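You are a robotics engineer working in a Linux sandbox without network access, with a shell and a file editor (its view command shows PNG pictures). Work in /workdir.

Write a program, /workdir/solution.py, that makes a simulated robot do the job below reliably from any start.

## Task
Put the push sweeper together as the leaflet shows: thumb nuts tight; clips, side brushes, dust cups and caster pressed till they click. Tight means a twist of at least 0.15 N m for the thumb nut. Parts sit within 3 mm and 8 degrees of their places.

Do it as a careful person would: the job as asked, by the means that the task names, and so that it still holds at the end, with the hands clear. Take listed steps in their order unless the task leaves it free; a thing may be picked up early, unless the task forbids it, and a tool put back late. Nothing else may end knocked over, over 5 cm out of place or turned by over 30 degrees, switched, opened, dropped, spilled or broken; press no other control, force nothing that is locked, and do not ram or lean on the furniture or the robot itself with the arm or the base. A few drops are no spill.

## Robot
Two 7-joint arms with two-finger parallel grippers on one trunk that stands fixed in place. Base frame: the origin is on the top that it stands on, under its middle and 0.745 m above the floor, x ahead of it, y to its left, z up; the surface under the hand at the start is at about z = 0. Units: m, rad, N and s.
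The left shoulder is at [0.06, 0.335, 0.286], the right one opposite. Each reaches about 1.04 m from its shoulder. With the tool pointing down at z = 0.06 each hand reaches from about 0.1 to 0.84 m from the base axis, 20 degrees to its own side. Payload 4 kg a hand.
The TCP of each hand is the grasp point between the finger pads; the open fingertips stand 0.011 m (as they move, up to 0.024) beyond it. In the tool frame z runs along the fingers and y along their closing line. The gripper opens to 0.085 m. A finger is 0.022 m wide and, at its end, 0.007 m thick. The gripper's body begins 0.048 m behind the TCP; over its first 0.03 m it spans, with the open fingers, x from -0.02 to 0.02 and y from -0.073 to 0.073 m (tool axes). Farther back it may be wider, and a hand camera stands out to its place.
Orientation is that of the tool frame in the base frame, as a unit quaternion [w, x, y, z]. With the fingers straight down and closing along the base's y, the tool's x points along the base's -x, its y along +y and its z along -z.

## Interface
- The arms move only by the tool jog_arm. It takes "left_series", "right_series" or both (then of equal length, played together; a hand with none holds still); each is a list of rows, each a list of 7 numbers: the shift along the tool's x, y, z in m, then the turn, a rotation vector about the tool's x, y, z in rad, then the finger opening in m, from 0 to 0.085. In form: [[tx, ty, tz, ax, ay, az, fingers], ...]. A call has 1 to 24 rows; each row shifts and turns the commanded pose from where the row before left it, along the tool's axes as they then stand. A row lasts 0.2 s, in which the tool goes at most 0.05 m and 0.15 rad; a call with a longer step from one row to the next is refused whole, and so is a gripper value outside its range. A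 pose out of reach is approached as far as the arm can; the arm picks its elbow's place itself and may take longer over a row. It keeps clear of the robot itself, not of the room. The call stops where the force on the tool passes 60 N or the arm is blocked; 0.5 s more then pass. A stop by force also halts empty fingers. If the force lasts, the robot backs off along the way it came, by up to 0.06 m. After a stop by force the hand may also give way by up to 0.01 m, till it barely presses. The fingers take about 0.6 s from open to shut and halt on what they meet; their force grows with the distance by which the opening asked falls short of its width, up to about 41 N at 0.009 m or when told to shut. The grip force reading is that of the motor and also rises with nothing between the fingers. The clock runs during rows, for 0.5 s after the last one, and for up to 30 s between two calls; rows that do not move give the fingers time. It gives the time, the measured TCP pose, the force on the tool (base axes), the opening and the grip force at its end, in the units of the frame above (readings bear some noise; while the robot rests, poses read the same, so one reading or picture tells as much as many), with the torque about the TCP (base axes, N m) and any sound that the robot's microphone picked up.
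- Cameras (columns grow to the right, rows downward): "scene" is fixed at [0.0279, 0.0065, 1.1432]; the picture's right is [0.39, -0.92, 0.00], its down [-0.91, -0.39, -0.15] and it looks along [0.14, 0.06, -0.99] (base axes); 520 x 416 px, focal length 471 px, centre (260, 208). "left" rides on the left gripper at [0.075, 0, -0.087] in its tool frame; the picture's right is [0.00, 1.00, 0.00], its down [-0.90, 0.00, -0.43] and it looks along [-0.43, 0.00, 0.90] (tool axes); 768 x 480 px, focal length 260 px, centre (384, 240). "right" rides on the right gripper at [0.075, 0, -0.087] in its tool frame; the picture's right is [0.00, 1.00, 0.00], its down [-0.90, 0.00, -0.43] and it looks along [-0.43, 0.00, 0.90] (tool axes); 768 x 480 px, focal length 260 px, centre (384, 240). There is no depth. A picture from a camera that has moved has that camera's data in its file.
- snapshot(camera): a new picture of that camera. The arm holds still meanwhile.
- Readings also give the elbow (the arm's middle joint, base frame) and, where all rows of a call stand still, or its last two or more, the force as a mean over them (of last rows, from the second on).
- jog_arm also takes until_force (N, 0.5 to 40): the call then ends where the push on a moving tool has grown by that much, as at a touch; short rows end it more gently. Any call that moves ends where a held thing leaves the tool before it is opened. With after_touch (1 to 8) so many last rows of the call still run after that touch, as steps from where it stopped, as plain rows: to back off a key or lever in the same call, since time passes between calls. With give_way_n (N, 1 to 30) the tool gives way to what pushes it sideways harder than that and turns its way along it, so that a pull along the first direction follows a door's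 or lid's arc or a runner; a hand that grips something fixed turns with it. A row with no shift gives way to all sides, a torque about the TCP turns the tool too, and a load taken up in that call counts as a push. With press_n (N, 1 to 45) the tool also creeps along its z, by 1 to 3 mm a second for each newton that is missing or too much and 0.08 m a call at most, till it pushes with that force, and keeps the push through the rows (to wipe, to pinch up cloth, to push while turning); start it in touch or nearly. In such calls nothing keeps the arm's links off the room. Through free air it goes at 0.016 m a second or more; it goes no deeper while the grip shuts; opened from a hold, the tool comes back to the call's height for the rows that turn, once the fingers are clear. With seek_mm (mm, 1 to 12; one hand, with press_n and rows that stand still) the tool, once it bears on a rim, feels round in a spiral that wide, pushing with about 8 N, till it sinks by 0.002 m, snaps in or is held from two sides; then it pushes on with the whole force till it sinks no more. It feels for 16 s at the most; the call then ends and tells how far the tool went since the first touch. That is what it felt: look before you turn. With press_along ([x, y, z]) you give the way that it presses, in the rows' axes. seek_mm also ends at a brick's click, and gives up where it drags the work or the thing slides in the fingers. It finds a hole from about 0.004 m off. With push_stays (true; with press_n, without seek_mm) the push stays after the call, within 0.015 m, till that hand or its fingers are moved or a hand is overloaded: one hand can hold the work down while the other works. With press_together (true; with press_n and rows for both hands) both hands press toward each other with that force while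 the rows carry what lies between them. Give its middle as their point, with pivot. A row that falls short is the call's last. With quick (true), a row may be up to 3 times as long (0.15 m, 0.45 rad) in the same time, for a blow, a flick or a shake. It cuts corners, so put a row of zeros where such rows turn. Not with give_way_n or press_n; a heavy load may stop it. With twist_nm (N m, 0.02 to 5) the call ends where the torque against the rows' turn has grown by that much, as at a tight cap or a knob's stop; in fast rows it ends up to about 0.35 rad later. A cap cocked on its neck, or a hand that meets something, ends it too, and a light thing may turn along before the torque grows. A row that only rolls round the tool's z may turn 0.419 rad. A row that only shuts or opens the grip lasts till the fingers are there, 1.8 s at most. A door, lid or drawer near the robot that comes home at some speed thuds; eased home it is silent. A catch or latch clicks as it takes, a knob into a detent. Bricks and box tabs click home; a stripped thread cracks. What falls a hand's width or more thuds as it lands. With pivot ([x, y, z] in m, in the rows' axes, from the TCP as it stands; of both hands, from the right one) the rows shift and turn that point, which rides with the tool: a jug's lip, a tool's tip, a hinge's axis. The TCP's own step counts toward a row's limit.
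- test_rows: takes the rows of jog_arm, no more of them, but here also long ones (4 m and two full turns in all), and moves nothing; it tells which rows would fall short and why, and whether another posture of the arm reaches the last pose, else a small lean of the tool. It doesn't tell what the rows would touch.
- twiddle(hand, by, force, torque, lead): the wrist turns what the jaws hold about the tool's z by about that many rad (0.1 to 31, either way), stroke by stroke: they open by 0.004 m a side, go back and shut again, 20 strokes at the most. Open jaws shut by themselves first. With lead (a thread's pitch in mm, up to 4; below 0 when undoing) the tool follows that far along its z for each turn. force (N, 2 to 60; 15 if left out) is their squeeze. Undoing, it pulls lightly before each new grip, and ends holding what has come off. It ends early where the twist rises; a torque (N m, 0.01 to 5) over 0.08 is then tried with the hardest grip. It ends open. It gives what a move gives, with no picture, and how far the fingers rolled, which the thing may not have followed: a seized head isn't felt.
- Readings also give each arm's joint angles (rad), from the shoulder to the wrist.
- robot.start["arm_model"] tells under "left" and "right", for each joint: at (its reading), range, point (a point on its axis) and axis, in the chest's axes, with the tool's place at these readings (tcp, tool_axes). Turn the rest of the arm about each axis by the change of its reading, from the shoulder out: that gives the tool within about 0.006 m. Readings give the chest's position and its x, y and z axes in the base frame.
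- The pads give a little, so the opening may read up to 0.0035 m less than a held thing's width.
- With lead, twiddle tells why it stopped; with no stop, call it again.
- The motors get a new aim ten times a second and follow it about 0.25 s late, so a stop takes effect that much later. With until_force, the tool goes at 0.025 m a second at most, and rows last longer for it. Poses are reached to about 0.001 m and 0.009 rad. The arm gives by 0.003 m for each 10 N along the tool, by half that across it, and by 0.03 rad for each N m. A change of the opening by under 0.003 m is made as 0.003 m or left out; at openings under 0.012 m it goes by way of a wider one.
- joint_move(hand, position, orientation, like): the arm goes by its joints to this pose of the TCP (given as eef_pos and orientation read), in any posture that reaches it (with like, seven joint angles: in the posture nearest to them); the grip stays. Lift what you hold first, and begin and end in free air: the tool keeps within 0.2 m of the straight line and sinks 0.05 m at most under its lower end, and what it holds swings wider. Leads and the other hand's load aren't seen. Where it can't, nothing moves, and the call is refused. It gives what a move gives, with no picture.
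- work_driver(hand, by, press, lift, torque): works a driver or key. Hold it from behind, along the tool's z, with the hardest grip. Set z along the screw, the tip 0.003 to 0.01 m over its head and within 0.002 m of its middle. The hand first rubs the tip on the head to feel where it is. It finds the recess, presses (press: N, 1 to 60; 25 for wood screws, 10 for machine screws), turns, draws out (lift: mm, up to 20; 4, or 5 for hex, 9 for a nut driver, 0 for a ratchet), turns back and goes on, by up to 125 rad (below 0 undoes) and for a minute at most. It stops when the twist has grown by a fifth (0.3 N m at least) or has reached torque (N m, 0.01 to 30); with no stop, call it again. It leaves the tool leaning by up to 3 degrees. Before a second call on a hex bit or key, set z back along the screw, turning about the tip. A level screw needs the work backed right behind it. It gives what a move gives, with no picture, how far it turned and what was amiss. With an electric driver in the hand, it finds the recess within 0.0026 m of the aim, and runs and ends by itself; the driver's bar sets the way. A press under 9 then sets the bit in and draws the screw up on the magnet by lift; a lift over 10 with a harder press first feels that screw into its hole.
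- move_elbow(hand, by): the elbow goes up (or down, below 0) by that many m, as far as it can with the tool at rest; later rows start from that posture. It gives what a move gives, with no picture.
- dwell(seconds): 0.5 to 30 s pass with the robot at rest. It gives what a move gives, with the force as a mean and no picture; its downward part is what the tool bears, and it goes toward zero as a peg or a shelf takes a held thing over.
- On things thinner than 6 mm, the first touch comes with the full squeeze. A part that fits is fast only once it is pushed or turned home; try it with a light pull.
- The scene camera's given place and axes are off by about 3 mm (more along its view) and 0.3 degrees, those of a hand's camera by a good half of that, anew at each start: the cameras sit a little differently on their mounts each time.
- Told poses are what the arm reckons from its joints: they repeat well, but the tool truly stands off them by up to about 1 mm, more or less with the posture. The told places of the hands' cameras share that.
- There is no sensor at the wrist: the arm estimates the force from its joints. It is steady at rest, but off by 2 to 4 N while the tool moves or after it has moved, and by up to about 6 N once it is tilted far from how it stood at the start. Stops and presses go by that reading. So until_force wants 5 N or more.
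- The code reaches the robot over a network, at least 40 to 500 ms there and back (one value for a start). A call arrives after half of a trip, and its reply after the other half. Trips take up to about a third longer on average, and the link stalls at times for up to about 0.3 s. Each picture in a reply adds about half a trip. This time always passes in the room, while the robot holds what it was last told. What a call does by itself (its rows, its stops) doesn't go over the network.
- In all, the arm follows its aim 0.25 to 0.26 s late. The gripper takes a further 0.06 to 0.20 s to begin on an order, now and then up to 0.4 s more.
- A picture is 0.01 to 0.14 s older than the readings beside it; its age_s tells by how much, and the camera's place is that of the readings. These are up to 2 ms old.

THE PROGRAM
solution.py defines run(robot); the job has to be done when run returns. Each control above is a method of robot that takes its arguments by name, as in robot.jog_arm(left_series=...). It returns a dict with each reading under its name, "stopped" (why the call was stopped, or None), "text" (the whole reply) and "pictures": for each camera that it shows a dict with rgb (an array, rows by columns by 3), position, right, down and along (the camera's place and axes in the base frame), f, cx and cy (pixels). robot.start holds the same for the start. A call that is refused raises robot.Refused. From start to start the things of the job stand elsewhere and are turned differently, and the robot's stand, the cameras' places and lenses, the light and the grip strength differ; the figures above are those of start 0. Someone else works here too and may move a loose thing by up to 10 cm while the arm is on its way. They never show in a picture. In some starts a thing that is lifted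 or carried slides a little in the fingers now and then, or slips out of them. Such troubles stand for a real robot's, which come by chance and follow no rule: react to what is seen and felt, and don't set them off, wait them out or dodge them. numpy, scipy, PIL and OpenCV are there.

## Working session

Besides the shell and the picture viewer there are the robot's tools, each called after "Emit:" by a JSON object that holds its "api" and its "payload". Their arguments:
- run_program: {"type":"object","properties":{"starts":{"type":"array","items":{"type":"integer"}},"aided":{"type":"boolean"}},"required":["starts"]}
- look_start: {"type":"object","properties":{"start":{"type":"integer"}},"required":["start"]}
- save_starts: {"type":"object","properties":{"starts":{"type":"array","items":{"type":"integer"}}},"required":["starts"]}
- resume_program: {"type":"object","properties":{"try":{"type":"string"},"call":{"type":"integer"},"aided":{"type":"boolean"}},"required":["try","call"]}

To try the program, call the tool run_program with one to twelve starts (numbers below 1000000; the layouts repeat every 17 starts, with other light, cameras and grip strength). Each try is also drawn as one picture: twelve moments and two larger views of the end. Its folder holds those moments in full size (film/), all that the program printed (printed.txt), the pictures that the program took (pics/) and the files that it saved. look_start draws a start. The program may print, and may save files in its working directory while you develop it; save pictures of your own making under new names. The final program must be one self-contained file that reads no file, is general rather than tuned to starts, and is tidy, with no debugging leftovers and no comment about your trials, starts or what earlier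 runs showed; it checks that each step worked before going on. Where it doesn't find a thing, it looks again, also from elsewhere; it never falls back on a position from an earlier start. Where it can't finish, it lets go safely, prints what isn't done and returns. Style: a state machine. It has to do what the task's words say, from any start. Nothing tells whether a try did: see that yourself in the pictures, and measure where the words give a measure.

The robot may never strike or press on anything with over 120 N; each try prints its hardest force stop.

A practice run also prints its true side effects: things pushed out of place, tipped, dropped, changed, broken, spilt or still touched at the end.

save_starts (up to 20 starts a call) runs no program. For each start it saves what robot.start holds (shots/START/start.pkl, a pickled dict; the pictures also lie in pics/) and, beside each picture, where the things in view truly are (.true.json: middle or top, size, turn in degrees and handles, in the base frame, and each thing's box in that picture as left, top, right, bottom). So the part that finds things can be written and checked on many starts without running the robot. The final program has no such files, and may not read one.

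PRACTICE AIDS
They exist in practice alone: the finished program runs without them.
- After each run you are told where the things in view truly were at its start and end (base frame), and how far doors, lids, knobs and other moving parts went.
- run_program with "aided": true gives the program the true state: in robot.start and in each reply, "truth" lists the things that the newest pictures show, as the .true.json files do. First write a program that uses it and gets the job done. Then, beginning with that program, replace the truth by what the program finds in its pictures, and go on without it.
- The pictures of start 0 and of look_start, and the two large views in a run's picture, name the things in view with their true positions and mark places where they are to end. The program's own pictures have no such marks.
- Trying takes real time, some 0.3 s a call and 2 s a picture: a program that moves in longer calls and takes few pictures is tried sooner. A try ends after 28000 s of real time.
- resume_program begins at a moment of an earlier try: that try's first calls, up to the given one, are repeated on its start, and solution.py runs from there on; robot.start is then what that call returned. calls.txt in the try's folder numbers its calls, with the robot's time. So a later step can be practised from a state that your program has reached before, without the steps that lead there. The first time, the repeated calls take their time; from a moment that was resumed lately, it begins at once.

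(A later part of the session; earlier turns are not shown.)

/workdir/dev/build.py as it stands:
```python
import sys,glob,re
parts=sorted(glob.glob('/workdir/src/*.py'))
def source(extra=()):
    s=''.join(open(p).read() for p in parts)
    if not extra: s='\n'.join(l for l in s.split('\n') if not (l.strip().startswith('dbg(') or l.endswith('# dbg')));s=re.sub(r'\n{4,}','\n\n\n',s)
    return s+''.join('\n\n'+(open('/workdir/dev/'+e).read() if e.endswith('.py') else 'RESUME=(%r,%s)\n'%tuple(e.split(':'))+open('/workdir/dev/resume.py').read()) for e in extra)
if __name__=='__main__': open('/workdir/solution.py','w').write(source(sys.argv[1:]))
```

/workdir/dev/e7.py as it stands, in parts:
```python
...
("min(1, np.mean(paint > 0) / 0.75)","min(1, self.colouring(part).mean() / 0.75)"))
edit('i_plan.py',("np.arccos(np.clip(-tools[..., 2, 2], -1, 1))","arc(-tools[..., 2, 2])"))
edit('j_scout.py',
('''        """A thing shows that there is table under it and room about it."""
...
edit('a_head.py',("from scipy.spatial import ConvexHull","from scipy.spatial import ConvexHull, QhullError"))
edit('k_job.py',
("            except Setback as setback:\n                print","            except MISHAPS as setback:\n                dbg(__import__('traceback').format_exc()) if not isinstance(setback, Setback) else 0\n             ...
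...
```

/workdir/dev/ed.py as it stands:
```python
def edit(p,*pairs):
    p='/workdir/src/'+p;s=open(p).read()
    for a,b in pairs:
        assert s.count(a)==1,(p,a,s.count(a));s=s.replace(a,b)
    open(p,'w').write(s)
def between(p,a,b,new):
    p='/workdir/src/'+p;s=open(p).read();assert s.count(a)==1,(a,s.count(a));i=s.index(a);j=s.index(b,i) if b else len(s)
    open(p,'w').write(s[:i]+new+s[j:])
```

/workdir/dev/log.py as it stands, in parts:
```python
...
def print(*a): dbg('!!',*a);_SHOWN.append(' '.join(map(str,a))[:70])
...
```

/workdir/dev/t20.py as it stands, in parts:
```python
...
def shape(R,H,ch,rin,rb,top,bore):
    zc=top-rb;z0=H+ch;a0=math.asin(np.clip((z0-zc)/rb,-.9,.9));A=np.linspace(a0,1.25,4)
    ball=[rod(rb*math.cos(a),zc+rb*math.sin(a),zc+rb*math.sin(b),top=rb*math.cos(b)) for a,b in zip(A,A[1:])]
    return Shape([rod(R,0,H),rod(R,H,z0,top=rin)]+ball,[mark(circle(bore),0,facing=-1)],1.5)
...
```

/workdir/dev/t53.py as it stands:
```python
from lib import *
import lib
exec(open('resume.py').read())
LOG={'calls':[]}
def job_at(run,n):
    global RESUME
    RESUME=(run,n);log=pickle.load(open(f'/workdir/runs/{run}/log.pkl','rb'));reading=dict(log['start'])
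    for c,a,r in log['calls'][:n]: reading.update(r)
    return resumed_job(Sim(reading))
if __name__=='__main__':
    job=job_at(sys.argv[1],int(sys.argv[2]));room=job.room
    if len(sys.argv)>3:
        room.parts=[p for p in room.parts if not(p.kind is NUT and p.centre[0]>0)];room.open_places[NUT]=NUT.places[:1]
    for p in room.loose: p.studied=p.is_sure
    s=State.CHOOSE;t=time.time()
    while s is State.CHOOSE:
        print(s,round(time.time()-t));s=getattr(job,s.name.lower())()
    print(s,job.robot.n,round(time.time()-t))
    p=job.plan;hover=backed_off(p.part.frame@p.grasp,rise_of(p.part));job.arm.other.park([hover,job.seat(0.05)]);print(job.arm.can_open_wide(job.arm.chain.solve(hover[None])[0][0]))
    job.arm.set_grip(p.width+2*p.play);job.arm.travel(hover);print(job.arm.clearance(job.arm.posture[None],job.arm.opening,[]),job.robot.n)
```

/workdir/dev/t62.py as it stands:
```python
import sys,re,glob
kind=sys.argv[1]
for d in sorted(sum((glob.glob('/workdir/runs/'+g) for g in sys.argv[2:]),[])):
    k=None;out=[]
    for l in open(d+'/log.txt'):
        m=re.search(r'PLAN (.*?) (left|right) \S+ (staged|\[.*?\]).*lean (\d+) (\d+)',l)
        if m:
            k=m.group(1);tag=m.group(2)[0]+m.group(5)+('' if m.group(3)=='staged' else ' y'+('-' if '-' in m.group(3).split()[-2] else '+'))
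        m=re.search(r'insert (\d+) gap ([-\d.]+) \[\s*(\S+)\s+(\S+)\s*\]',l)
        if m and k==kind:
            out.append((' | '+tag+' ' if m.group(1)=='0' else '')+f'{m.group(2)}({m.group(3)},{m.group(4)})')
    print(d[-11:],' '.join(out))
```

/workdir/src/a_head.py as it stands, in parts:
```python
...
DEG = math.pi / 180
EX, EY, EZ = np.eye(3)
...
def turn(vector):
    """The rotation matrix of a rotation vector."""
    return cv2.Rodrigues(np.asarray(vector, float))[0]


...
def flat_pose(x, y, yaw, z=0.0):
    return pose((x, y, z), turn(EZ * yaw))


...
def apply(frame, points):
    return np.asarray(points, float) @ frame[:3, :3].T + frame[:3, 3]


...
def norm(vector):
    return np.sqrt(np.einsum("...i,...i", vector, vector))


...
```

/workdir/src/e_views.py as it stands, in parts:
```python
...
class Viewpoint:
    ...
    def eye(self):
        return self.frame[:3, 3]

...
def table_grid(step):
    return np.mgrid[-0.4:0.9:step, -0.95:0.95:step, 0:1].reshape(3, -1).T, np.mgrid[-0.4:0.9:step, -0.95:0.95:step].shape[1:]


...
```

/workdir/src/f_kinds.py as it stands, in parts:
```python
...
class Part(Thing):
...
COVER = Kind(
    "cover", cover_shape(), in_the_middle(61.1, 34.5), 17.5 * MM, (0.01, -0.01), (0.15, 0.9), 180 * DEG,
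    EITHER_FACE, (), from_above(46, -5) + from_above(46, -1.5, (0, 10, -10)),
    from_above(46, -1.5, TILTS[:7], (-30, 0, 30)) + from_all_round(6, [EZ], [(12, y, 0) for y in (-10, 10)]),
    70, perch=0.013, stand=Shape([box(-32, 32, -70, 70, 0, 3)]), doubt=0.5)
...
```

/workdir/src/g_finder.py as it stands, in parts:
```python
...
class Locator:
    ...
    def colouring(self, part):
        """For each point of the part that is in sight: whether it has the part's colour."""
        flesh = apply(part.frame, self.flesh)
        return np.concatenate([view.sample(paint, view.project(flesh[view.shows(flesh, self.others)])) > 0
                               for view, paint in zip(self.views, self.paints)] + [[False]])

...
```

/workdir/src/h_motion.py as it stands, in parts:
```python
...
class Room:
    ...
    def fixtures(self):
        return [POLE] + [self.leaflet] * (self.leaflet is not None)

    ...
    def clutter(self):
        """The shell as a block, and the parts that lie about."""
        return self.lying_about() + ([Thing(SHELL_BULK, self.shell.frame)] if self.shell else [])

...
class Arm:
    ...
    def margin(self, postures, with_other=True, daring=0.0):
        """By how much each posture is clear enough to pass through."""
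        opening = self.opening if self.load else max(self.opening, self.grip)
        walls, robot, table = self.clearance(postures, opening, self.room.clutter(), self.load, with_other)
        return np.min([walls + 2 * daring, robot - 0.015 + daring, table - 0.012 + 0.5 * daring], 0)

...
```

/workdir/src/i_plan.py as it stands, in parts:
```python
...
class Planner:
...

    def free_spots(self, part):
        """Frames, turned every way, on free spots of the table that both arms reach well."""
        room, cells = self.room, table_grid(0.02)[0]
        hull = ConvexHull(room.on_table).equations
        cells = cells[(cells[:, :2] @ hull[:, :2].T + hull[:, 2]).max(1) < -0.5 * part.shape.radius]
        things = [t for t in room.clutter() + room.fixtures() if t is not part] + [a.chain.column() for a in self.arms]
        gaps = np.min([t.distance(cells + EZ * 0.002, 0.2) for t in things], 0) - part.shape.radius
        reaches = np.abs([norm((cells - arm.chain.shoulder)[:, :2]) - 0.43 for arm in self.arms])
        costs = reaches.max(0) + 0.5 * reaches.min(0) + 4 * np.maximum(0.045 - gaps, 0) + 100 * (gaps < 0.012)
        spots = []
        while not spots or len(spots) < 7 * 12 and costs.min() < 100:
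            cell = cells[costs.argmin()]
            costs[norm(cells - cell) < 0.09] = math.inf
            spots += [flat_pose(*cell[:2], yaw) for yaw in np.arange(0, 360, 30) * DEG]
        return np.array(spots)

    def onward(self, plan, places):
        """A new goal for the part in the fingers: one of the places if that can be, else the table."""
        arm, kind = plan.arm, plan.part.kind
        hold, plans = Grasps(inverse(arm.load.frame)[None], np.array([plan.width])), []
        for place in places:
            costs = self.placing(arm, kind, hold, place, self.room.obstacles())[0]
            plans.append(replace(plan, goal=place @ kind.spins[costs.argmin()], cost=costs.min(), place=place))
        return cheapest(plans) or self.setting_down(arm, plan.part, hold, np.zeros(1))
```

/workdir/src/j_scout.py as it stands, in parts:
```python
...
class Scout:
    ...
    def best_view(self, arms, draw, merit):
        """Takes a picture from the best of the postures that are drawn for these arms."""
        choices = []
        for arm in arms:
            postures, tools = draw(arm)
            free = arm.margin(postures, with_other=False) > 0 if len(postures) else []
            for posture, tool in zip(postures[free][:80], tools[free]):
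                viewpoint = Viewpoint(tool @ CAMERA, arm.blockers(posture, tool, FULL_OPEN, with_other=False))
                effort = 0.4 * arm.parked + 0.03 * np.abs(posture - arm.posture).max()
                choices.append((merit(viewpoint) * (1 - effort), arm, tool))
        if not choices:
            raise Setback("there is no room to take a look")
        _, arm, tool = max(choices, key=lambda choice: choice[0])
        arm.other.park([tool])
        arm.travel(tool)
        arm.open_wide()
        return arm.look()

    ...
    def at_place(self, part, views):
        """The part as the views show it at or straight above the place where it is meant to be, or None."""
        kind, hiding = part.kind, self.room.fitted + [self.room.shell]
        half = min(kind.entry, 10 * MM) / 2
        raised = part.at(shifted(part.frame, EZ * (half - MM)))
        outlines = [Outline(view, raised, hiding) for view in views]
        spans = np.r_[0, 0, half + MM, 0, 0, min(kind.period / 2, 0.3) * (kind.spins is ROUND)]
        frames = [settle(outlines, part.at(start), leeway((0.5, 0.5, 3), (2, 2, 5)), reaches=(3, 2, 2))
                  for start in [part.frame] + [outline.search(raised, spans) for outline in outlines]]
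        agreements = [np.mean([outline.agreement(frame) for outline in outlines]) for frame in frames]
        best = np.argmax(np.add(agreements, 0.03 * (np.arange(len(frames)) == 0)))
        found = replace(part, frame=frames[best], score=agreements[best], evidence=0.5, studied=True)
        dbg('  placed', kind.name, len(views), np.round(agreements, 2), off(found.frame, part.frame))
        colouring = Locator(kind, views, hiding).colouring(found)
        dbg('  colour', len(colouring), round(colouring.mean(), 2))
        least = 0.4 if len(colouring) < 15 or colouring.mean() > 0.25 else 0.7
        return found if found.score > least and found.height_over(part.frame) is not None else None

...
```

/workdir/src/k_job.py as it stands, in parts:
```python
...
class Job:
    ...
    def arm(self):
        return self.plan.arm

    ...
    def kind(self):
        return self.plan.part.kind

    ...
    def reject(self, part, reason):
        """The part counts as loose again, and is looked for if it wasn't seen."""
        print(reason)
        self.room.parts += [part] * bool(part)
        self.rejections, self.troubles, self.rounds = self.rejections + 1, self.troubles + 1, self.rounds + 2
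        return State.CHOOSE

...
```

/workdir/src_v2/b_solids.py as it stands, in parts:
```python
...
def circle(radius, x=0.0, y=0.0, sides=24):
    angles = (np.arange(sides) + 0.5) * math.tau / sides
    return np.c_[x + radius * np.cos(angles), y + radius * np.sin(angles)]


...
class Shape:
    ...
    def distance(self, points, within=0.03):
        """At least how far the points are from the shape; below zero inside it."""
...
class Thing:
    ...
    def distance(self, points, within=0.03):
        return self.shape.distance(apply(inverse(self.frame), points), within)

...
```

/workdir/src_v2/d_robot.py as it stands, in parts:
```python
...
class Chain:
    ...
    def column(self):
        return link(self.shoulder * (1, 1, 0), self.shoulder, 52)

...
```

```bash
cd /workdir/dev; cat > e15.py <<'E'
from ed import *
between('i_plan.py','    def free_spots(self','    def onward(','''    def free_spots(self, part):
        """Frames, turned every way, on free spots of the table that both arms reach well."""
        room, cells, hull = self.room, table_grid(0.02)[0], ConvexHull(self.room.on_table).equations
        things = [t for t in room.clutter() + room.fixtures() if t is not part] + [a.chain.column() for a in self.arms]
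        girth = min(part.shape.radius, 0.04 if part.shape.radius > 0.06 else 0.06)
        spine = np.linspace(-1, 1, 5)[:, None] * EY * (part.shape.radius - girth)

        def gaps_at(points):
            """The room left round the part's footprint; hardly any toward the edge of the known table."""
            inland = -(points[:, :2] @ hull[:, :2].T + hull[:, 2]).max(1)
            gaps = np.min([thing.distance(points + EZ * 0.002, 0.2) for thing in things], 0) - girth
            return np.where(inland > 0.5 * girth, gaps, -1)

        cells = cells[gaps_at(cells) > -1]
        reaches = np.abs([norm((cells - arm.chain.shoulder)[:, :2]) - 0.43 for arm in self.arms])
        spots = []
        for yaw in np.arange(0, 180, 30) * DEG:
            gaps = np.min([gaps_at(cells + offset) for offset in np.unique(spine @ turn(EZ * yaw).T, axis=0)], 0)
            costs = reaches.max(0) + 0.5 * reaches.min(0) + 4 * np.maximum(0.045 - gaps, 0) + 100 * (gaps < 0.012)
            for _ in range(7):
                cell = cells[costs.argmin()]
                spots += [(costs.min(), flat_pose(*cell[:2], yaw + flip)) for flip in (0, math.pi)]
                costs[norm(cells - cell) < 0.09] = math.inf
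        limit = max(100, min(cost for cost, _ in spots) + 0.05)
        return np.array([spot for cost, spot in spots if cost < limit])

''')
edit('j_scout.py',
("least = 0.4 if len(colouring) < 15 or colouring.mean() > 0.25 else 0.7",
 "least = 0.7 if kind is COVER or len(colouring) > 15 and colouring.mean() < 0.25 else 0.4"),
('''            free = arm.margin(postures, with_other=False) > 0 if len(postures) else []
''','''            free = norm((tools[:, :3, 3] - arm.other.chain.shoulder)[:, :2]) > 0.28
            free[free] = arm.margin(postures[free], with_other=False) > 0 if free.any() else []
'''))
edit('k_job.py',("        self.room.parts += [part] * bool(part)\n","        self.room.parts += [part] if part and (part.score > 0.55 or not part.studied) else []\n"))
E
python e15.py; cat > t73.py <<'E'
from t53 import *
job=job_at(sys.argv[1],int(sys.argv[2]));room=job.room;kind=globals()[sys.argv[3]]
for a in job.arms: room.on_table=np.vstack([room.on_table,a.chain.shoulder[:2]])
t=time.time();spots=job.planner.free_spots(Part(kind.shape,np.eye(4),kind));print(len(spots),time.time()-t)
im=np.full((700,900,3),255,np.uint8)
P=lambda p:(int(450-p[1]*600),int(500-p[0]*600))
h=room.on_table[ConvexHull(room.on_table).vertices]
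cv2.polylines(im,[np.int32([P(p) for p in h])],True,(0,150,0),1)
for s in spots: cv2.polylines(im,[cv2.convexHull(np.int32([P(p) for p in apply(s,kind.shape.corners)]))],True,(200,200,255),1)
for t in room.clutter()+[room.leaflet]: cv2.polylines(im,[cv2.convexHull(np.int32([P(p) for p in t.corners]))],True,(255,0,0),1)
for a in job.arms: cv2.circle(im,P(a.chain.shoulder),28,(0,0,0))
cv2.imwrite(f'/workdir/v/{sys.argv[4]}.png',im[...,::-1])
E
python t73.py 026_start87 715 COVER b; python t73.py 026_start87 80 SMALL_GEAR c;  python t73.py 026_start87 340 ROLLER d; python - <<'E'
import cv2,numpy as np
cv2.imwrite('/workdir/v/a.png',cv2.resize(np.hstack([cv2.imread(f'/workdir/v/{k}.png') for k in 'bcd']),None,fx=.7,fy=.7,interpolation=cv2.INTER_AREA))
E
```

```text
50 0.09192132949829102
84 0.06803321838378906
76 0.1592421531677246
```

View /workdir/v/a.png

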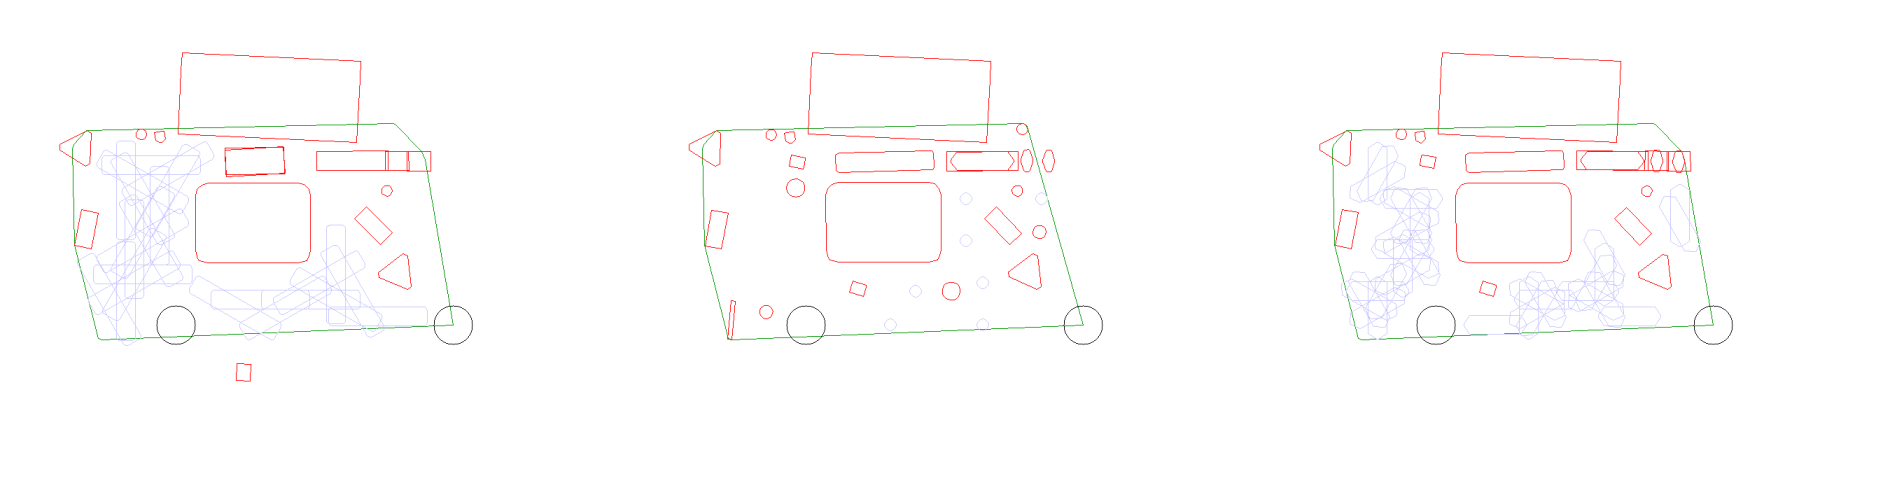

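```bash
cd /workdir; python dev/build.py log.py; python -c "import ast;ast.parse(open('solution.py').read())"; cd dev; timeout 300 python t53.py 026_start90 80 2>&1 | tail -5 | cut -c1-200
```

```text
  felt 158 0.0 0.0 0.0027
  felt 172 0.0 0.0 0.0025
  felt 188 0.0 0.0 0.0026
  felt 209 0.0 0.0 0.0026
(array([0.044]), array([0.022]), array([0.084])) 8
```

Emit:
{"api": "run_program", "payload": {"starts": [88,96,98,99,101,102,103,104,106,107,112,125]}}

```text
start 88: the program ran to its end; ended at 2331 s after 1245 calls; force stops 0; side effects: none; picture: runs/029_start88/film.png
truly, at the start (base frame, m): sweeper shell middle [0.296, -0.054, 0.023], turned -92.0 degrees; small gear middle [0.343, 0.298, 0.01], turned -5.0 degrees; middle gear middle [0.315, 0.178, 0.01], turned 144.0 degrees; large gear middle [0.237, 0.14, 0.019], turned 124.0 degrees; sweeper wheel middle [0.451, -0.395, 0.033], turned -90.0 degrees; small gear middle [0.146, -0.393, 0.01], turned -39.0 degrees; middle gear middle [0.121, -0.214, 0.01], turned -117.0 degrees; large gear middle [0.098, -0.141, 0.019], turned -124.0 degrees; sweeper wheel middle [0.449, -0.448, 0.033], turned -90.0 degrees; brush roller middle [0.451, -0.289, 0.033], turned -90.0 degrees; lint comb middle [0.477, 0.343, 0.019], turned 35.0 degrees; gear cover middle [0.45, -0.05, 0.013], turned -90.0 degrees; axle clip middle [0.176, 0.349, 0.008], turned -164.0 degrees; dust cup middle [0.19, 0.265, 0.017], turned 83.0 degrees; thumb nut middle [0.139, 0.052, 0.008], turned 110.0 degrees; side brush middle [0.421, 0.156, 0.009], turned -91.0 degrees
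truly, at the end (base frame, m): sweeper shell middle [0.293, -0.051, 0.023], turned -95.0 degrees; small gear middle [0.307, 0.038, 0.021], turned 170.0 degrees; middle gear middle [0.328, 0.022, 0.021], turned -69.0 degrees; sweeper wheel middle [0.263, -0.16, 0.031], turned 84.0 degrees; small gear middle [0.29, -0.141, 0.021], turned -127.0 degrees; middle gear middle [0.314, -0.129, 0.021], turned -132.0 degrees; large gear middle [0.345, -0.142, 0.03], turned -67.0 degrees; sweeper wheel middle [0.284, 0.063, 0.031], turned 84.0 degrees; brush roller middle [0.273, -0.049, 0.031], turned 85.0 degrees; lint comb middle [0.308, -0.052, 0.023], turned 85.0 degrees; gear cover middle [0.353, -0.057, 0.034], turned 85.0 degrees; axle clip middle [0.281, 0.035, 0.037], turned -96.0 degrees; dust cup middle [0.23, 0.02, 0.021], turned -96.0 degrees; thumb nut middle [0.351, -0.083, 0.045], turned -43.0 degrees; side brush middle [0.358, 0.022, 0.047], turned 159.0 degrees; axle clip middle [0.266, -0.133, 0.037], turned -95.0 degrees
1 msgs: the sweeper is put together cpu 267

start 96: the program ran to its end; ended at 2697 s after 1330 calls; force stops 0; side effects: none; picture: runs/029_start96/film.png
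truly, at the start (base frame, m): sweeper shell middle [0.244, -0.1, 0.023], turned -90.0 degrees; small gear middle [0.163, 0.415, 0.01], turned 162.0 degrees; middle gear middle [0.039, -0.149, 0.01], turned 98.0 degrees; large gear middle [0.186, 0.156, 0.019], turned 16.0 degrees; sweeper wheel middle [0.401, -0.444, 0.033], turned -89.0 degrees; large gear middle [0.191, -0.406, 0.019], turned -65.0 degrees; sweeper wheel middle [0.401, -0.497, 0.033], turned -89.0 degrees; brush roller middle [0.399, -0.338, 0.033], turned -89.0 degrees; lint comb middle [0.163, 0.299, 0.019], turned -123.0 degrees; gear cover middle [0.387, -0.105, 0.013], turned -89.0 degrees; axle clip middle [0.006, 0.081, 0.008], turned 131.0 degrees; dust cup middle [0.302, 0.122, 0.017], turned 85.0 degrees; thumb nut middle [0.371, 0.088, 0.008], turned -19.0 degrees; side brush middle [0.484, 0.163, 0.009], turned 154.0 degrees; axle clip middle [0.27, -0.458, 0.008], turned -165.0 degrees; dust cup middle [0.21, -0.306, 0.017], turned 172.0 degrees
truly, at the end (base frame, m): sweeper shell middle [0.24, -0.096, 0.023], turned -91.0 degrees; small gear middle [0.244, -0.186, 0.021], turned 178.0 degrees; middle gear middle [0.269, -0.02, 0.021], turned -130.0 degrees; large gear middle [0.3, -0.183, 0.03], turned 74.0 degrees; sweeper wheel middle [0.219, -0.207, 0.031], turned -91.0 degrees; middle gear middle [0.267, -0.172, 0.021], turned 72.0 degrees; sweeper wheel middle [0.222, 0.016, 0.031], turned -90.0 degrees; brush roller middle [0.221, -0.095, 0.031], turned -91.0 degrees; lint comb middle [0.255, -0.096, 0.023], turned -90.0 degrees; gear cover middle [0.301, -0.097, 0.034], turned 89.0 degrees; axle clip middle [0.219, -0.18, 0.037], turned -91.0 degrees; dust cup middle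 [0.171, -0.03, 0.021], turned -91.0 degrees; thumb nut middle [0.3, -0.124, 0.045], turned -132.0 degrees; side brush middle [0.31, -0.006, 0.047], turned -61.0 degrees; axle clip middle [0.222, -0.011, 0.037], turned 90.0 degrees; dust cup middle [0.17, -0.159, 0.021], turned -91.0 degrees
4 msgs: GET_BEARINGS: the shell is not in sight | GET_BEARINGS: the left hand falls short of its aim | the sweeper is put together cpu 321

start 98: the program ran to its end; ended at 2080 s after 1309 calls; force stops 0; side effects: none; picture: runs/029_start98/film.png
truly, at the start (base frame, m): sweeper shell middle [0.258, 0.137, 0.023], turned -90.0 degrees; small gear middle [0.339, 0.415, 0.01], turned -17.0 degrees; middle gear middle [0.086, 0.478, 0.01], turned 78.0 degrees; large gear middle [0.251, 0.545, 0.019], turned 81.0 degrees; sweeper wheel middle [0.441, -0.228, 0.033], turned -84.0 degrees; small gear middle [0.569, -0.241, 0.01], turned -129.0 degrees; middle gear middle [0.301, -0.128, 0.01], turned 137.0 degrees; large gear middle [0.066, -0.21, 0.019], turned -38.0 degrees; sweeper wheel middle [0.445, -0.281, 0.033], turned -84.0 degrees; brush roller middle [0.431, -0.123, 0.033], turned -84.0 degrees; lint comb middle [0.324, 0.572, 0.019], turned -86.0 degrees; gear cover middle [0.42, 0.141, 0.013], turned -103.0 degrees; axle clip middle [0.407, 0.58, 0.008], turned -64.0 degrees; dust cup middle [0.217, 0.422, 0.017], turned 170.0 degrees; thumb nut middle [0.277, 0.643, 0.008], turned 133.0 degrees; side brush middle [0.469, 0.437, 0.009], turned 161.0 degrees
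truly, at the end (base frame, m): sweeper shell middle [0.257, 0.145, 0.023], turned -92.0 degrees; small gear middle [0.26, 0.054, 0.021], turned 151.0 degrees; middle gear middle [0.288, 0.219, 0.021], turned -11.0 degrees; large gear middle [0.321, 0.229, 0.03], turned -50.0 degrees; sweeper wheel middle [0.234, 0.033, 0.031], turned 88.0 degrees; small gear middle [0.266, 0.234, 0.021], turned -40.0 degrees; middle gear middle [0.283, 0.067, 0.021], turned 20.0 degrees; large gear middle [0.315, 0.056, 0.03], turned -127.0 degrees; sweeper wheel middle [0.242, 0.256, 0.031], turned -93.0 degrees; brush roller middle [0.238, 0.145, 0.031], turned -92.0 degrees; lint comb middle [0.273, 0.144, 0.023], turned 88.0 degrees; gear cover middle [0.318, 0.142, 0.034], turned -92.0 degrees; axle clip middle [0.241, 0.23, 0.037], turned -92.0 degrees; dust cup middle [0.186, 0.083, 0.021], turned -92.0 degrees; thumb nut middle [0.319, 0.169, 0.045], turned 89.0 degrees; side brush middle [0.313, 0.065, 0.047], turned 13.0 degrees
2 msgs: GRASP: the dust cup has slipped out | the sweeper is put together cpu 230

start 99: the program ran to its end; ended at 2067 s after 1315 calls; force stops 0; side effects: none; picture: runs/029_start99/film.png
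truly, at the start (base frame, m): sweeper shell middle [0.303, -0.136, 0.023], turned -90.0 degrees; small gear middle [0.051, 0.097, 0.01], turned 159.0 degrees; middle gear middle [0.328, 0.232, 0.01], turned -47.0 degrees; sweeper wheel middle [0.451, -0.464, 0.033], turned -94.0 degrees; small gear middle [0.548, -0.48, 0.01], turned 34.0 degrees; middle gear middle [0.161, -0.355, 0.01], turned 36.0 degrees; large gear middle [0.045, -0.216, 0.019], turned -27.0 degrees; sweeper wheel middle [0.446, -0.517, 0.033], turned -94.0 degrees; brush roller middle [0.458, -0.358, 0.033], turned -94.0 degrees; lint comb middle [0.173, 0.348, 0.019], turned -70.0 degrees; gear cover middle [0.463, -0.148, 0.013], turned -89.0 degrees; axle clip middle [0.402, 0.2, 0.008], turned -24.0 degrees; dust cup middle [0.106, 0.205, 0.017], turned 176.0 degrees; thumb nut middle [0.101, 0.133, 0.008], turned 104.0 degrees; side brush middle [0.41, 0.068, 0.009], turned 3.0 degrees; axle clip middle [0.604, -0.41, 0.008], turned -56.0 degrees
truly, at the end (base frame, m): sweeper shell middle [0.294, -0.128, 0.023], turned -96.0 degrees; small gear middle [0.291, -0.218, 0.021], turned 114.0 degrees; middle gear middle [0.329, -0.055, 0.021], turned 95.0 degrees; large gear middle [0.363, -0.048, 0.03], turned 20.0 degrees; sweeper wheel middle [0.286, -0.014, 0.031], turned -95.0 degrees; small gear middle [0.308, -0.039, 0.021], turned 5.0 degrees; middle gear middle [0.315, -0.206, 0.021], turned 63.0 degrees; large gear middle [0.346, -0.22, 0.03], turned 17.0 degrees; sweeper wheel middle [0.264, -0.237, 0.031], turned -95.0 degrees; brush roller middle [0.275, -0.126, 0.031], turned 85.0 degrees; lint comb middle [0.309, -0.129, 0.023], turned 84.0 degrees; gear cover middle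 [0.354, -0.135, 0.034], turned -96.0 degrees; axle clip middle [0.283, -0.042, 0.037], turned 84.0 degrees; dust cup middle [0.219, -0.186, 0.021], turned -95.0 degrees; thumb nut middle [0.357, -0.107, 0.045], turned -165.0 degrees; side brush middle [0.355, -0.052, 0.047], turned 122.0 degrees
3 msgs: GRASP: the middle gear is no longer where it was | SET_ASIDE: the caster has slipped out | the sweeper is put together cpu 246

start 101: the program ran to its end; ended at 1894 s after 1191 calls; force stops 0; side effects: none; picture: runs/029_start101/film.png
truly, at the start (base frame, m): sweeper shell middle [0.3, -0.144, 0.023], turned -91.0 degrees; small gear middle [0.352, 0.283, 0.01], turned 127.0 degrees; middle gear middle [0.155, -0.225, 0.01], turned 138.0 degrees; large gear middle [0.31, 0.215, 0.019], turned -144.0 degrees; sweeper wheel middle [0.457, -0.499, 0.033], turned -91.0 degrees; small gear middle [0.523, -0.441, 0.01], turned -148.0 degrees; large gear middle [0.205, -0.342, 0.019], turned -48.0 degrees; sweeper wheel middle [0.455, -0.551, 0.033], turned -91.0 degrees; brush roller middle [0.458, -0.393, 0.033], turned -91.0 degrees; lint comb middle [0.117, 0.134, 0.019], turned 149.0 degrees; gear cover middle [0.451, -0.125, 0.013], turned -94.0 degrees; axle clip middle [0.308, 0.393, 0.008], turned -98.0 degrees; dust cup middle [0.335, 0.092, 0.017], turned -180.0 degrees; thumb nut middle [0.132, 0.215, 0.008], turned 8.0 degrees; side brush middle [0.443, 0.103, 0.009], turned -83.0 degrees; axle clip middle [0.303, -0.52, 0.008], turned 128.0 degrees
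truly, at the end (base frame, m): sweeper shell middle [0.296, -0.137, 0.023], turned -92.0 degrees; small gear middle [0.299, -0.227, 0.021], turned 31.0 degrees; middle gear middle [0.327, -0.062, 0.021], turned -63.0 degrees; large gear middle [0.36, -0.052, 0.03], turned -102.0 degrees; sweeper wheel middle [0.281, -0.024, 0.031], turned -92.0 degrees; small gear middle [0.306, -0.047, 0.021], turned -75.0 degrees; middle gear middle [0.322, -0.214, 0.021], turned 90.0 degrees; large gear middle [0.354, -0.225, 0.03], turned -161.0 degrees; sweeper wheel middle [0.273, -0.247, 0.031], turned 88.0 degrees; brush roller middle [0.277, -0.136, 0.031], turned 88.0 degrees; lint comb middle [0.312, -0.138, 0.023], turned -92.0 degrees; gear cover middle [0.357, -0.139, 0.034], turned -92.0 degrees; axle clip middle [0.274, -0.22, 0.037], turned 88.0 degrees; dust cup middle [0.225, -0.199, 0.021], turned -92.0 degrees; thumb nut middle [0.358, -0.112, 0.045], turned 121.0 degrees; side brush middle [0.363, -0.044, 0.047], turned -18.0 degrees
1 msgs: the sweeper is put together cpu 218

start 102: the program ran to its end; ended at 2508 s after 1270 calls; force stops 0; side effects: none; picture: runs/029_start102/film.png
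truly, at the start (base frame, m): sweeper shell middle [0.304, 0.04, 0.023], turned -90.0 degrees; small gear middle [0.125, 0.071, 0.01], turned -119.0 degrees; middle gear middle [0.416, 0.458, 0.01], turned -157.0 degrees; large gear middle [0.341, 0.417, 0.019], turned -75.0 degrees; sweeper wheel middle [0.453, -0.277, 0.033], turned -88.0 degrees; small gear middle [0.233, -0.191, 0.01], turned -22.0 degrees; middle gear middle [0.286, -0.309, 0.01], turned 62.0 degrees; large gear middle [0.146, -0.079, 0.019], turned 55.0 degrees; sweeper wheel middle [0.454, -0.33, 0.033], turned -88.0 degrees; brush roller middle [0.45, -0.171, 0.033], turned -88.0 degrees; lint comb middle [0.196, 0.271, 0.019], turned -149.0 degrees; gear cover middle [0.452, 0.047, 0.013], turned -96.0 degrees; axle clip middle [0.156, 0.366, 0.008], turned 148.0 degrees; dust cup middle [0.454, 0.384, 0.017], turned -166.0 degrees; thumb nut middle [0.21, 0.35, 0.008], turned 87.0 degrees; side brush middle [0.22, 0.547, 0.009], turned 124.0 degrees
truly, at the end (base frame, m): sweeper shell middle [0.312, 0.042, 0.023], turned -92.0 degrees; small gear middle [0.314, -0.048, 0.021], turned -116.0 degrees; middle gear middle [0.343, 0.117, 0.021], turned -109.0 degrees; sweeper wheel middle [0.289, -0.069, 0.031], turned -92.0 degrees; small gear middle [0.321, 0.132, 0.021], turned 70.0 degrees; middle gear middle [0.337, -0.035, 0.021], turned 91.0 degrees; large gear middle [0.37, -0.047, 0.03], turned -69.0 degrees; sweeper wheel middle [0.297, 0.155, 0.031], turned 88.0 degrees; brush roller middle [0.292, 0.042, 0.031], turned 88.0 degrees; lint comb middle [0.327, 0.041, 0.023], turned 88.0 degrees; gear cover middle [0.373, 0.04, 0.034], turned 88.0 degrees; axle clip middle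 [0.29, -0.042, 0.037], turned 88.0 degrees; dust cup middle [0.24, -0.02, 0.021], turned -92.0 degrees; thumb nut middle [0.372, 0.013, 0.045], turned 145.0 degrees; side brush middle [0.368, 0.131, 0.047], turned 58.0 degrees; axle clip middle [0.296, 0.127, 0.037], turned -93.0 degrees
2 msgs: ALIGN: the side brush has slipped out | the sweeper is put together cpu 220

start 103: the program ran to its end; ended at 2299 s after 1316 calls; force stops 0; side effects: none; picture: runs/029_start103/film.png
truly, at the start (base frame, m): sweeper shell middle [0.304, -0.167, 0.023], turned -88.0 degrees; small gear middle [0.451, 0.109, 0.01], turned 105.0 degrees; middle gear middle [0.304, 0.394, 0.01], turned -98.0 degrees; large gear middle [0.441, 0.336, 0.019], turned -122.0 degrees; sweeper wheel middle [0.456, -0.476, 0.033], turned -88.0 degrees; middle gear middle [0.562, -0.576, 0.01], turned -153.0 degrees; large gear middle [0.383, -0.663, 0.019], turned 64.0 degrees; sweeper wheel middle [0.456, -0.529, 0.033], turned -88.0 degrees; brush roller middle [0.453, -0.37, 0.033], turned -88.0 degrees; lint comb middle [0.436, 0.01, 0.019], turned 178.0 degrees; gear cover middle [0.451, -0.152, 0.013], turned -91.0 degrees; axle clip middle [0.339, 0.248, 0.008], turned 56.0 degrees; dust cup middle [0.256, 0.094, 0.017], turned 39.0 degrees; thumb nut middle [0.092, -0.054, 0.008], turned 64.0 degrees; side brush middle [0.141, 0.219, 0.009], turned 101.0 degrees; axle clip middle [0.294, -0.344, 0.008], turned -161.0 degrees
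truly, at the end (base frame, m): sweeper shell middle [0.302, -0.17, 0.023], turned -90.0 degrees; small gear middle [0.309, -0.08, 0.021], turned -63.0 degrees; middle gear middle [0.33, -0.246, 0.021], turned -54.0 degrees; large gear middle [0.364, -0.083, 0.03], turned 158.0 degrees; sweeper wheel middle [0.284, -0.057, 0.031], turned 90.0 degrees; small gear middle [0.307, -0.26, 0.021], turned -61.0 degrees; middle gear middle [0.331, -0.094, 0.021], turned 163.0 degrees; large gear middle [0.362, -0.257, 0.03], turned -21.0 degrees; sweeper wheel middle [0.282, -0.282, 0.031], turned -91.0 degrees; brush roller middle [0.282, -0.17, 0.031], turned 90.0 degrees; lint comb middle [0.318, -0.17, 0.023], turned -90.0 degrees; gear cover middle [0.363, -0.17, 0.034], turned -91.0 degrees; axle clip middle [0.284, -0.085, 0.037], turned -90.0 degrees; dust cup middle [0.233, -0.105, 0.021], turned -91.0 degrees; thumb nut middle [0.363, -0.143, 0.045], turned -42.0 degrees; side brush middle [0.359, -0.091, 0.047], turned 150.0 degrees
2 msgs: GRASP: the small gear is no longer where it was | the sweeper is put together cpu 254

start 104: the program ran to its end; ended at 2186 s after 1199 calls; force stops 0; side effects: none; picture: runs/029_start104/film.png
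truly, at the start (base frame, m): sweeper shell middle [0.304, 0.146, 0.023], turned -90.0 degrees; small gear middle [0.223, 0.365, 0.01], turned 45.0 degrees; large gear middle [0.385, 0.355, 0.019], turned -36.0 degrees; sweeper wheel middle [0.451, -0.195, 0.033], turned -90.0 degrees; small gear middle [0.526, -0.184, 0.01], turned -30.0 degrees; middle gear middle [0.28, -0.225, 0.01], turned -85.0 degrees; large gear middle [0.14, -0.016, 0.019], turned -170.0 degrees; sweeper wheel middle [0.449, -0.248, 0.033], turned -90.0 degrees; brush roller middle [0.451, -0.089, 0.033], turned -90.0 degrees; gear cover middle [0.45, 0.143, 0.013], turned -89.0 degrees; axle clip middle [0.449, 0.351, 0.008], turned 79.0 degrees; dust cup middle [0.288, 0.543, 0.017], turned 169.0 degrees; thumb nut middle [0.514, 0.413, 0.008], turned 85.0 degrees; side brush middle [0.481, 0.572, 0.009], turned -2.0 degrees; axle clip middle [0.145, 0.208, 0.008], turned 73.0 degrees; dust cup middle [0.296, -0.139, 0.017], turned -136.0 degrees
truly, at the end (base frame, m): sweeper shell middle [0.301, 0.15, 0.023], turned -93.0 degrees; small gear middle [0.303, 0.06, 0.021], turned -91.0 degrees; middle gear middle [0.332, 0.225, 0.021], turned -75.0 degrees; sweeper wheel middle [0.277, 0.04, 0.031], turned -93.0 degrees; small gear middle [0.311, 0.24, 0.021], turned 25.0 degrees; middle gear middle [0.325, 0.073, 0.021], turned -90.0 degrees; large gear middle [0.358, 0.061, 0.03], turned 163.0 degrees; sweeper wheel middle [0.287, 0.263, 0.031], turned -93.0 degrees; brush roller middle [0.282, 0.151, 0.031], turned -93.0 degrees; lint comb middle [0.317, 0.149, 0.023], turned 87.0 degrees; gear cover middle [0.362, 0.148, 0.034], turned -93.0 degrees; axle clip middle [0.278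, 0.067, 0.037], turned 88.0 degrees; dust cup middle [0.229, 0.089, 0.021], turned -92.0 degrees; thumb nut middle [0.363, 0.174, 0.045], turned 13.0 degrees; side brush middle [0.374, 0.231, 0.047], turned -107.0 degrees; axle clip middle [0.285, 0.235, 0.037], turned -92.0 degrees
2 msgs: GRASP: the large gear is no longer where it was | the sweeper is put together cpu 232

start 106: the program ran to its end; ended at 2559 s after 1277 calls; force stops 0; side effects: none; picture: runs/029_start106/film.png
truly, at the start (base frame, m): sweeper shell middle [0.268, -0.048, 0.023], turned -87.0 degrees; small gear middle [0.327, 0.344, 0.01], turned 80.0 degrees; middle gear middle [0.416, 0.303, 0.01], turned 125.0 degrees; large gear middle [0.162, 0.418, 0.019], turned -177.0 degrees; sweeper wheel middle [0.451, -0.395, 0.033], turned -90.0 degrees; small gear middle [0.334, -0.247, 0.01], turned -58.0 degrees; middle gear middle [0.129, -0.241, 0.01], turned -180.0 degrees; large gear middle [0.046, -0.463, 0.019], turned -178.0 degrees; sweeper wheel middle [0.449, -0.448, 0.033], turned -90.0 degrees; brush roller middle [0.451, -0.289, 0.033], turned -90.0 degrees; lint comb middle [0.316, 0.226, 0.019], turned 23.0 degrees; gear cover middle [0.46, -0.071, 0.013], turned -94.0 degrees; axle clip middle [0.433, 0.245, 0.008], turned -162.0 degrees; dust cup middle [0.339, 0.144, 0.017], turned -15.0 degrees; side brush middle [0.455, 0.124, 0.009], turned 12.0 degrees; axle clip middle [0.163, -0.337, 0.008], turned 133.0 degrees
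truly, at the end (base frame, m): sweeper shell middle [0.27, -0.049, 0.023], turned -90.0 degrees; small gear middle [0.276, 0.042, 0.021], turned -89.0 degrees; middle gear middle [0.298, 0.028, 0.021], turned 131.0 degrees; large gear middle [0.331, 0.038, 0.03], turned -90.0 degrees; sweeper wheel middle [0.251, 0.063, 0.031], turned -90.0 degrees; small gear middle [0.277, -0.138, 0.021], turned -58.0 degrees; middle gear middle [0.298, -0.125, 0.021], turned 144.0 degrees; large gear middle [0.331, -0.135, 0.03], turned 44.0 degrees; sweeper wheel middle [0.251, -0.161, 0.031], turned 91.0 degrees; brush roller middle [0.251, -0.048, 0.031], turned 90.0 degrees; lint comb middle [0.285, -0.048, 0.023], turned 90.0 degrees; gear cover middle [0.331, -0.049, 0.034], turned 90.0 degrees; axle clip middle [0.251, 0.036, 0.037], turned -90.0 degrees; dust cup middle [0.201, -0.113, 0.021], turned -90.0 degrees; thumb nut middle [0.331, -0.021, 0.045], turned -4.0 degrees; side brush middle [0.339, 0.04, 0.047], turned -75.0 degrees
3 msgs: ALIGN: the large gear has slipped out | ALIGN: the wheel has slipped out | the sweeper is put together cpu 261

start 107: the program ran to its end; ended at 2584 s after 1323 calls; force stops 0; side effects: none; picture: runs/029_start107/film.png
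truly, at the start (base frame, m): sweeper shell middle [0.294, 0.05, 0.023], turned -90.0 degrees; middle gear middle [0.164, 0.297, 0.01], turned 131.0 degrees; large gear middle [0.321, 0.386, 0.019], turned 4.0 degrees; sweeper wheel middle [0.44, -0.284, 0.033], turned -95.0 degrees; small gear middle [0.36, -0.2, 0.01], turned 45.0 degrees; middle gear middle [0.308, -0.298, 0.01], turned 107.0 degrees; large gear middle [0.587, -0.277, 0.019], turned -93.0 degrees; sweeper wheel middle [0.435, -0.336, 0.033], turned -95.0 degrees; brush roller middle [0.449, -0.178, 0.033], turned -95.0 degrees; lint comb middle [0.371, 0.514, 0.019], turned -56.0 degrees; gear cover middle [0.448, 0.078, 0.013], turned -91.0 degrees; axle clip middle [0.206, 0.433, 0.008], turned 110.0 degrees; dust cup middle [0.114, 0.192, 0.017], turned 112.0 degrees; thumb nut middle [0.223, 0.567, 0.008], turned 28.0 degrees; side brush middle [0.251, 0.278, 0.009], turned 101.0 degrees; axle clip middle [0.203, -0.25, 0.008], turned 88.0 degrees
truly, at the end (base frame, m): sweeper shell middle [0.292, 0.053, 0.023], turned -91.0 degrees; small gear middle [0.299, 0.142, 0.021], turned 106.0 degrees; middle gear middle [0.321, 0.128, 0.021], turned 116.0 degrees; large gear middle [0.354, 0.138, 0.03], turned 46.0 degrees; sweeper wheel middle [0.275, 0.164, 0.031], turned -92.0 degrees; small gear middle [0.297, -0.037, 0.021], turned -154.0 degrees; middle gear middle [0.319, -0.024, 0.021], turned 126.0 degrees; sweeper wheel middle [0.272, -0.059, 0.031], turned -91.0 degrees; brush roller middle [0.273, 0.054, 0.031], turned 89.0 degrees; lint comb middle [0.307, 0.053, 0.023], turned -91.0 degrees; gear cover middle [0.353, 0.052, 0.034], turned -91.0 degrees; axle clip middle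 [0.272, -0.032, 0.037], turned -91.0 degrees; dust cup middle [0.224, 0.118, 0.021], turned -91.0 degrees; thumb nut middle [0.354, 0.079, 0.045], turned 48.0 degrees; side brush middle [0.346, -0.041, 0.047], turned 134.0 degrees; axle clip middle [0.274, 0.137, 0.037], turned -91.0 degrees
3 msgs: GRASP: the roller has slipped out | ALIGN: the cover has slipped out | the sweeper is put together cpu 329

start 112: the program ran to its end; ended at 2210 s after 1224 calls; force stops 0; side effects: none; picture: runs/029_start112/film.png
truly, at the start (base frame, m): sweeper shell middle [0.294, -0.15, 0.023], turned -90.0 degrees; middle gear middle [0.328, 0.37, 0.01], turned -154.0 degrees; large gear middle [0.221, 0.115, 0.019], turned 27.0 degrees; sweeper wheel middle [0.431, -0.469, 0.033], turned -92.0 degrees; small gear middle [0.532, -0.639, 0.01], turned 152.0 degrees; middle gear middle [0.331, -0.605, 0.01], turned 64.0 degrees; sweeper wheel middle [0.428, -0.521, 0.033], turned -92.0 degrees; brush roller middle [0.436, -0.363, 0.033], turned -92.0 degrees; lint comb middle [0.297, 0.045, 0.019], turned 16.0 degrees; gear cover middle [0.443, -0.068, 0.013], turned -89.0 degrees; axle clip middle [0.394, 0.258, 0.008], turned 137.0 degrees; dust cup middle [0.117, -0.068, 0.017], turned -39.0 degrees; thumb nut middle [0.077, 0.059, 0.008], turned 111.0 degrees; side brush middle [0.557, 0.081, 0.009], turned 56.0 degrees; axle clip middle [0.344, -0.418, 0.008], turned 4.0 degrees; dust cup middle [0.137, -0.423, 0.017], turned 83.0 degrees
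truly, at the end (base frame, m): sweeper shell middle [0.286, -0.152, 0.023], turned -92.0 degrees; small gear middle [0.295, -0.062, 0.021], turned -25.0 degrees; middle gear middle [0.311, -0.229, 0.021], turned -90.0 degrees; small gear middle [0.288, -0.242, 0.021], turned 38.0 degrees; middle gear middle [0.317, -0.077, 0.021], turned -26.0 degrees; large gear middle [0.343, -0.241, 0.03], turned 54.0 degrees; sweeper wheel middle [0.262, -0.264, 0.031], turned -92.0 degrees; brush roller middle [0.266, -0.151, 0.031], turned -92.0 degrees; lint comb middle [0.301, -0.152, 0.023], turned 88.0 degrees; gear cover middle [0.347, -0.155, 0.034], turned -93.0 degrees; axle clip middle [0.263, -0.236, 0.037], turned 87.0 degrees; dust cup middle [0.219, -0.085, 0.021], turned -93.0 degrees; thumb nut middle [0.348, -0.128, 0.045], turned 76.0 degrees; side brush middle [0.342, -0.07, 0.047], turned 102.0 degrees; dust cup middle [0.214, -0.213, 0.021], turned -92.0 degrees; thumb nut middle [0.345, -0.181, 0.045], turned -107.0 degrees
1 msgs: the sweeper is put together cpu 227

start 125: the program ran to its end; ended at 2258 s after 1404 calls; force stops 0; side effects: none; picture: runs/029_start125/film.png
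truly, at the start (base frame, m): sweeper shell middle [0.249, -0.13, 0.023], turned -48.0 degrees; small gear middle [0.253, 0.082, 0.01], turned -37.0 degrees; middle gear middle [0.125, -0.27, 0.01], turned -69.0 degrees; large gear middle [0.048, -0.18, 0.019], turned -124.0 degrees; sweeper wheel middle [0.609, -0.244, 0.033], turned -45.0 degrees; small gear middle [0.525, -0.25, 0.01], turned -5.0 degrees; middle gear middle [0.423, -0.257, 0.01], turned -127.0 degrees; large gear middle [0.528, -0.511, 0.019], turned -115.0 degrees; sweeper wheel middle [0.646, -0.282, 0.033], turned -45.0 degrees; brush roller middle [0.534, -0.169, 0.033], turned -45.0 degrees; gear cover middle [0.369, -0.018, 0.013], turned -45.0 degrees; axle clip middle [-0.005, 0.188, 0.008], turned -169.0 degrees; dust cup middle [0.11, 0.065, 0.017], turned 56.0 degrees; thumb nut middle [-0.136, -0.019, 0.008], turned -176.0 degrees; side brush middle [0.223, 0.256, 0.009], turned -33.0 degrees; axle clip middle [0.494, -0.37, 0.008], turned 144.0 degrees
truly, at the end (base frame, m): sweeper shell middle [0.249, -0.133, 0.023], turned -51.0 degrees; middle gear middle [0.223, -0.056, 0.021], turned -13.0 degrees; large gear middle [0.242, -0.028, 0.03], turned -117.0 degrees; sweeper wheel middle [0.165, -0.059, 0.031], turned -52.0 degrees; small gear middle [0.197, -0.06, 0.021], turned 10.0 degrees; middle gear middle [0.319, -0.174, 0.021], turned 79.0 degrees; sweeper wheel middle [0.305, -0.232, 0.031], turned 129.0 degrees; brush roller middle [0.234, -0.146, 0.031], turned -51.0 degrees; lint comb middle [0.262, -0.124, 0.023], turned -51.0 degrees; gear cover middle [0.297, -0.095, 0.034], turned -51.0 degrees; axle clip middle [0.288, -0.211, 0.037], turned -51.0 degrees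; dust cup middle [0.236, -0.227, 0.021], turned -51.0 degrees; thumb nut middle [0.28, -0.074, 0.045], turned 72.0 degrees; side brush middle [0.248, -0.02, 0.047], turned -36.0 degrees; axle clip middle [0.181, -0.08, 0.037], turned 129.0 degrees; dust cup middle [0.155, -0.127, 0.021], turned -51.0 degrees
3 msgs: GRASP: the middle gear is no longer where it was | ALIGN: the large gear has slipped out | the sweeper is put together cpu 247
```

```bash
cd /workdir; ls runs/029_start96 runs/029_start96/film; head -30 runs/029_start96/log.txt | cut -c1-200; python -c "
from PIL import Image
print(Image.open('runs/029_start96/film.png').size)"; python dev/t62.py 'dust cup' '029_*' 2>&1 | tail -3
```

```text
runs/029_start96:
calls.txt
film
film.png
log.pkl
log.txt
pics
printed.txt
solution.py

runs/029_start96/film:
00_0s.png
01_68s.png
02_144s.png
03_281s.png
04_447s.png
05_625s.png
06_960s.png
07_1252s.png
08_1543s.png
09_1898s.png
10_2219s.png
11_2697s.png
[0] GET_BEARINGS 0.0
[2]   bearings 0.01 0.07
[2] !! GET_BEARINGS: the shell is not in sight
[2] RECOVER 0.0
[2] GET_BEARINGS 0.0
[6]   bearings 0.03 0.09
[6] !! GET_BEARINGS: the shell is not in sight
[6] RECOVER 4.5
[6] GET_BEARINGS 4.5
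[10]   bearings 0.88 0.76
[12] !! GET_BEARINGS: the left hand falls short of its aim
[12] RECOVER 13.9
[12] SURVEY 13.9
[13]   felt 0 0.8 0.1 0.0095
[14]   felt 134 0.5 1.4 0.0025
[15]   felt 154 0.2 2.4 0.0026
[16]   felt 216 0.6 4.3 0.0025
[25] calibrated left 4 [-0.28  0.36 -0.16] [ 1.  -2.9  1.1] 0.78
[25]   notice ['clip0.92', 'large g0.76', 'cover0.94', 'dust cu0.85', 'dust cu0.84', 'thumb n0.94', 'thumb n0.93', 'dust cu0.41^']
[25]   notice ['middle 0.81', 'cover0.94']
[25]   notice ['middle 0.84', 'large g0.79', 'large g0.78', 'dust cu0.87', 'dust cu0.87', 'thumb n0.94', 'small g0.55^']
[25]   notice ['middle 0.83', 'cover0.94']
[27]   notice ['side br0.92', 'clip0.90', 'comb0.88', 'large g0.83', 'cover0.83', 'dust cu0.78', 'thumb n0.93', 'caster0.74^', 'caster0.41^']
[29]   missed caster [ 0.355 -0.142  0.011] 0.01
[29]   notice ['clip0.83', 'large g0.83', 'roller0.81', 'side br0.78', 'side br0.73', 'cover0.95', 'dust cu0.92', 'thumb n0.95', 'thumb n0.92', 'small g0.83', 'wheel0.42^', 'caster0.42^']
[33]   notice ['clip0.92', 'cover0.50', 'thumb n0.40^']
[35]   felt 188 0.4 1.7 0.0026
[36]   felt 219 0.3 1.7 0.0026
[37]   felt 252 0.6 2.1 0.0025
[38]   felt 290 0.8 2.4 0.0026
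(1280, 1000)
029_start96  | l0 y+ 0.9(-0.8,-0.3)  | l20 y- 1.0(-1.2,0.5)
029_start98  | l0 y- 1.3(-0.9,-0.7)  | r10 y+ 1.1(-1.3,-0.8)
029_start99  | r10 y+ 0.7(-0.6,0.8)  | l0 y- 1.1(-1.2,-0.8)
```

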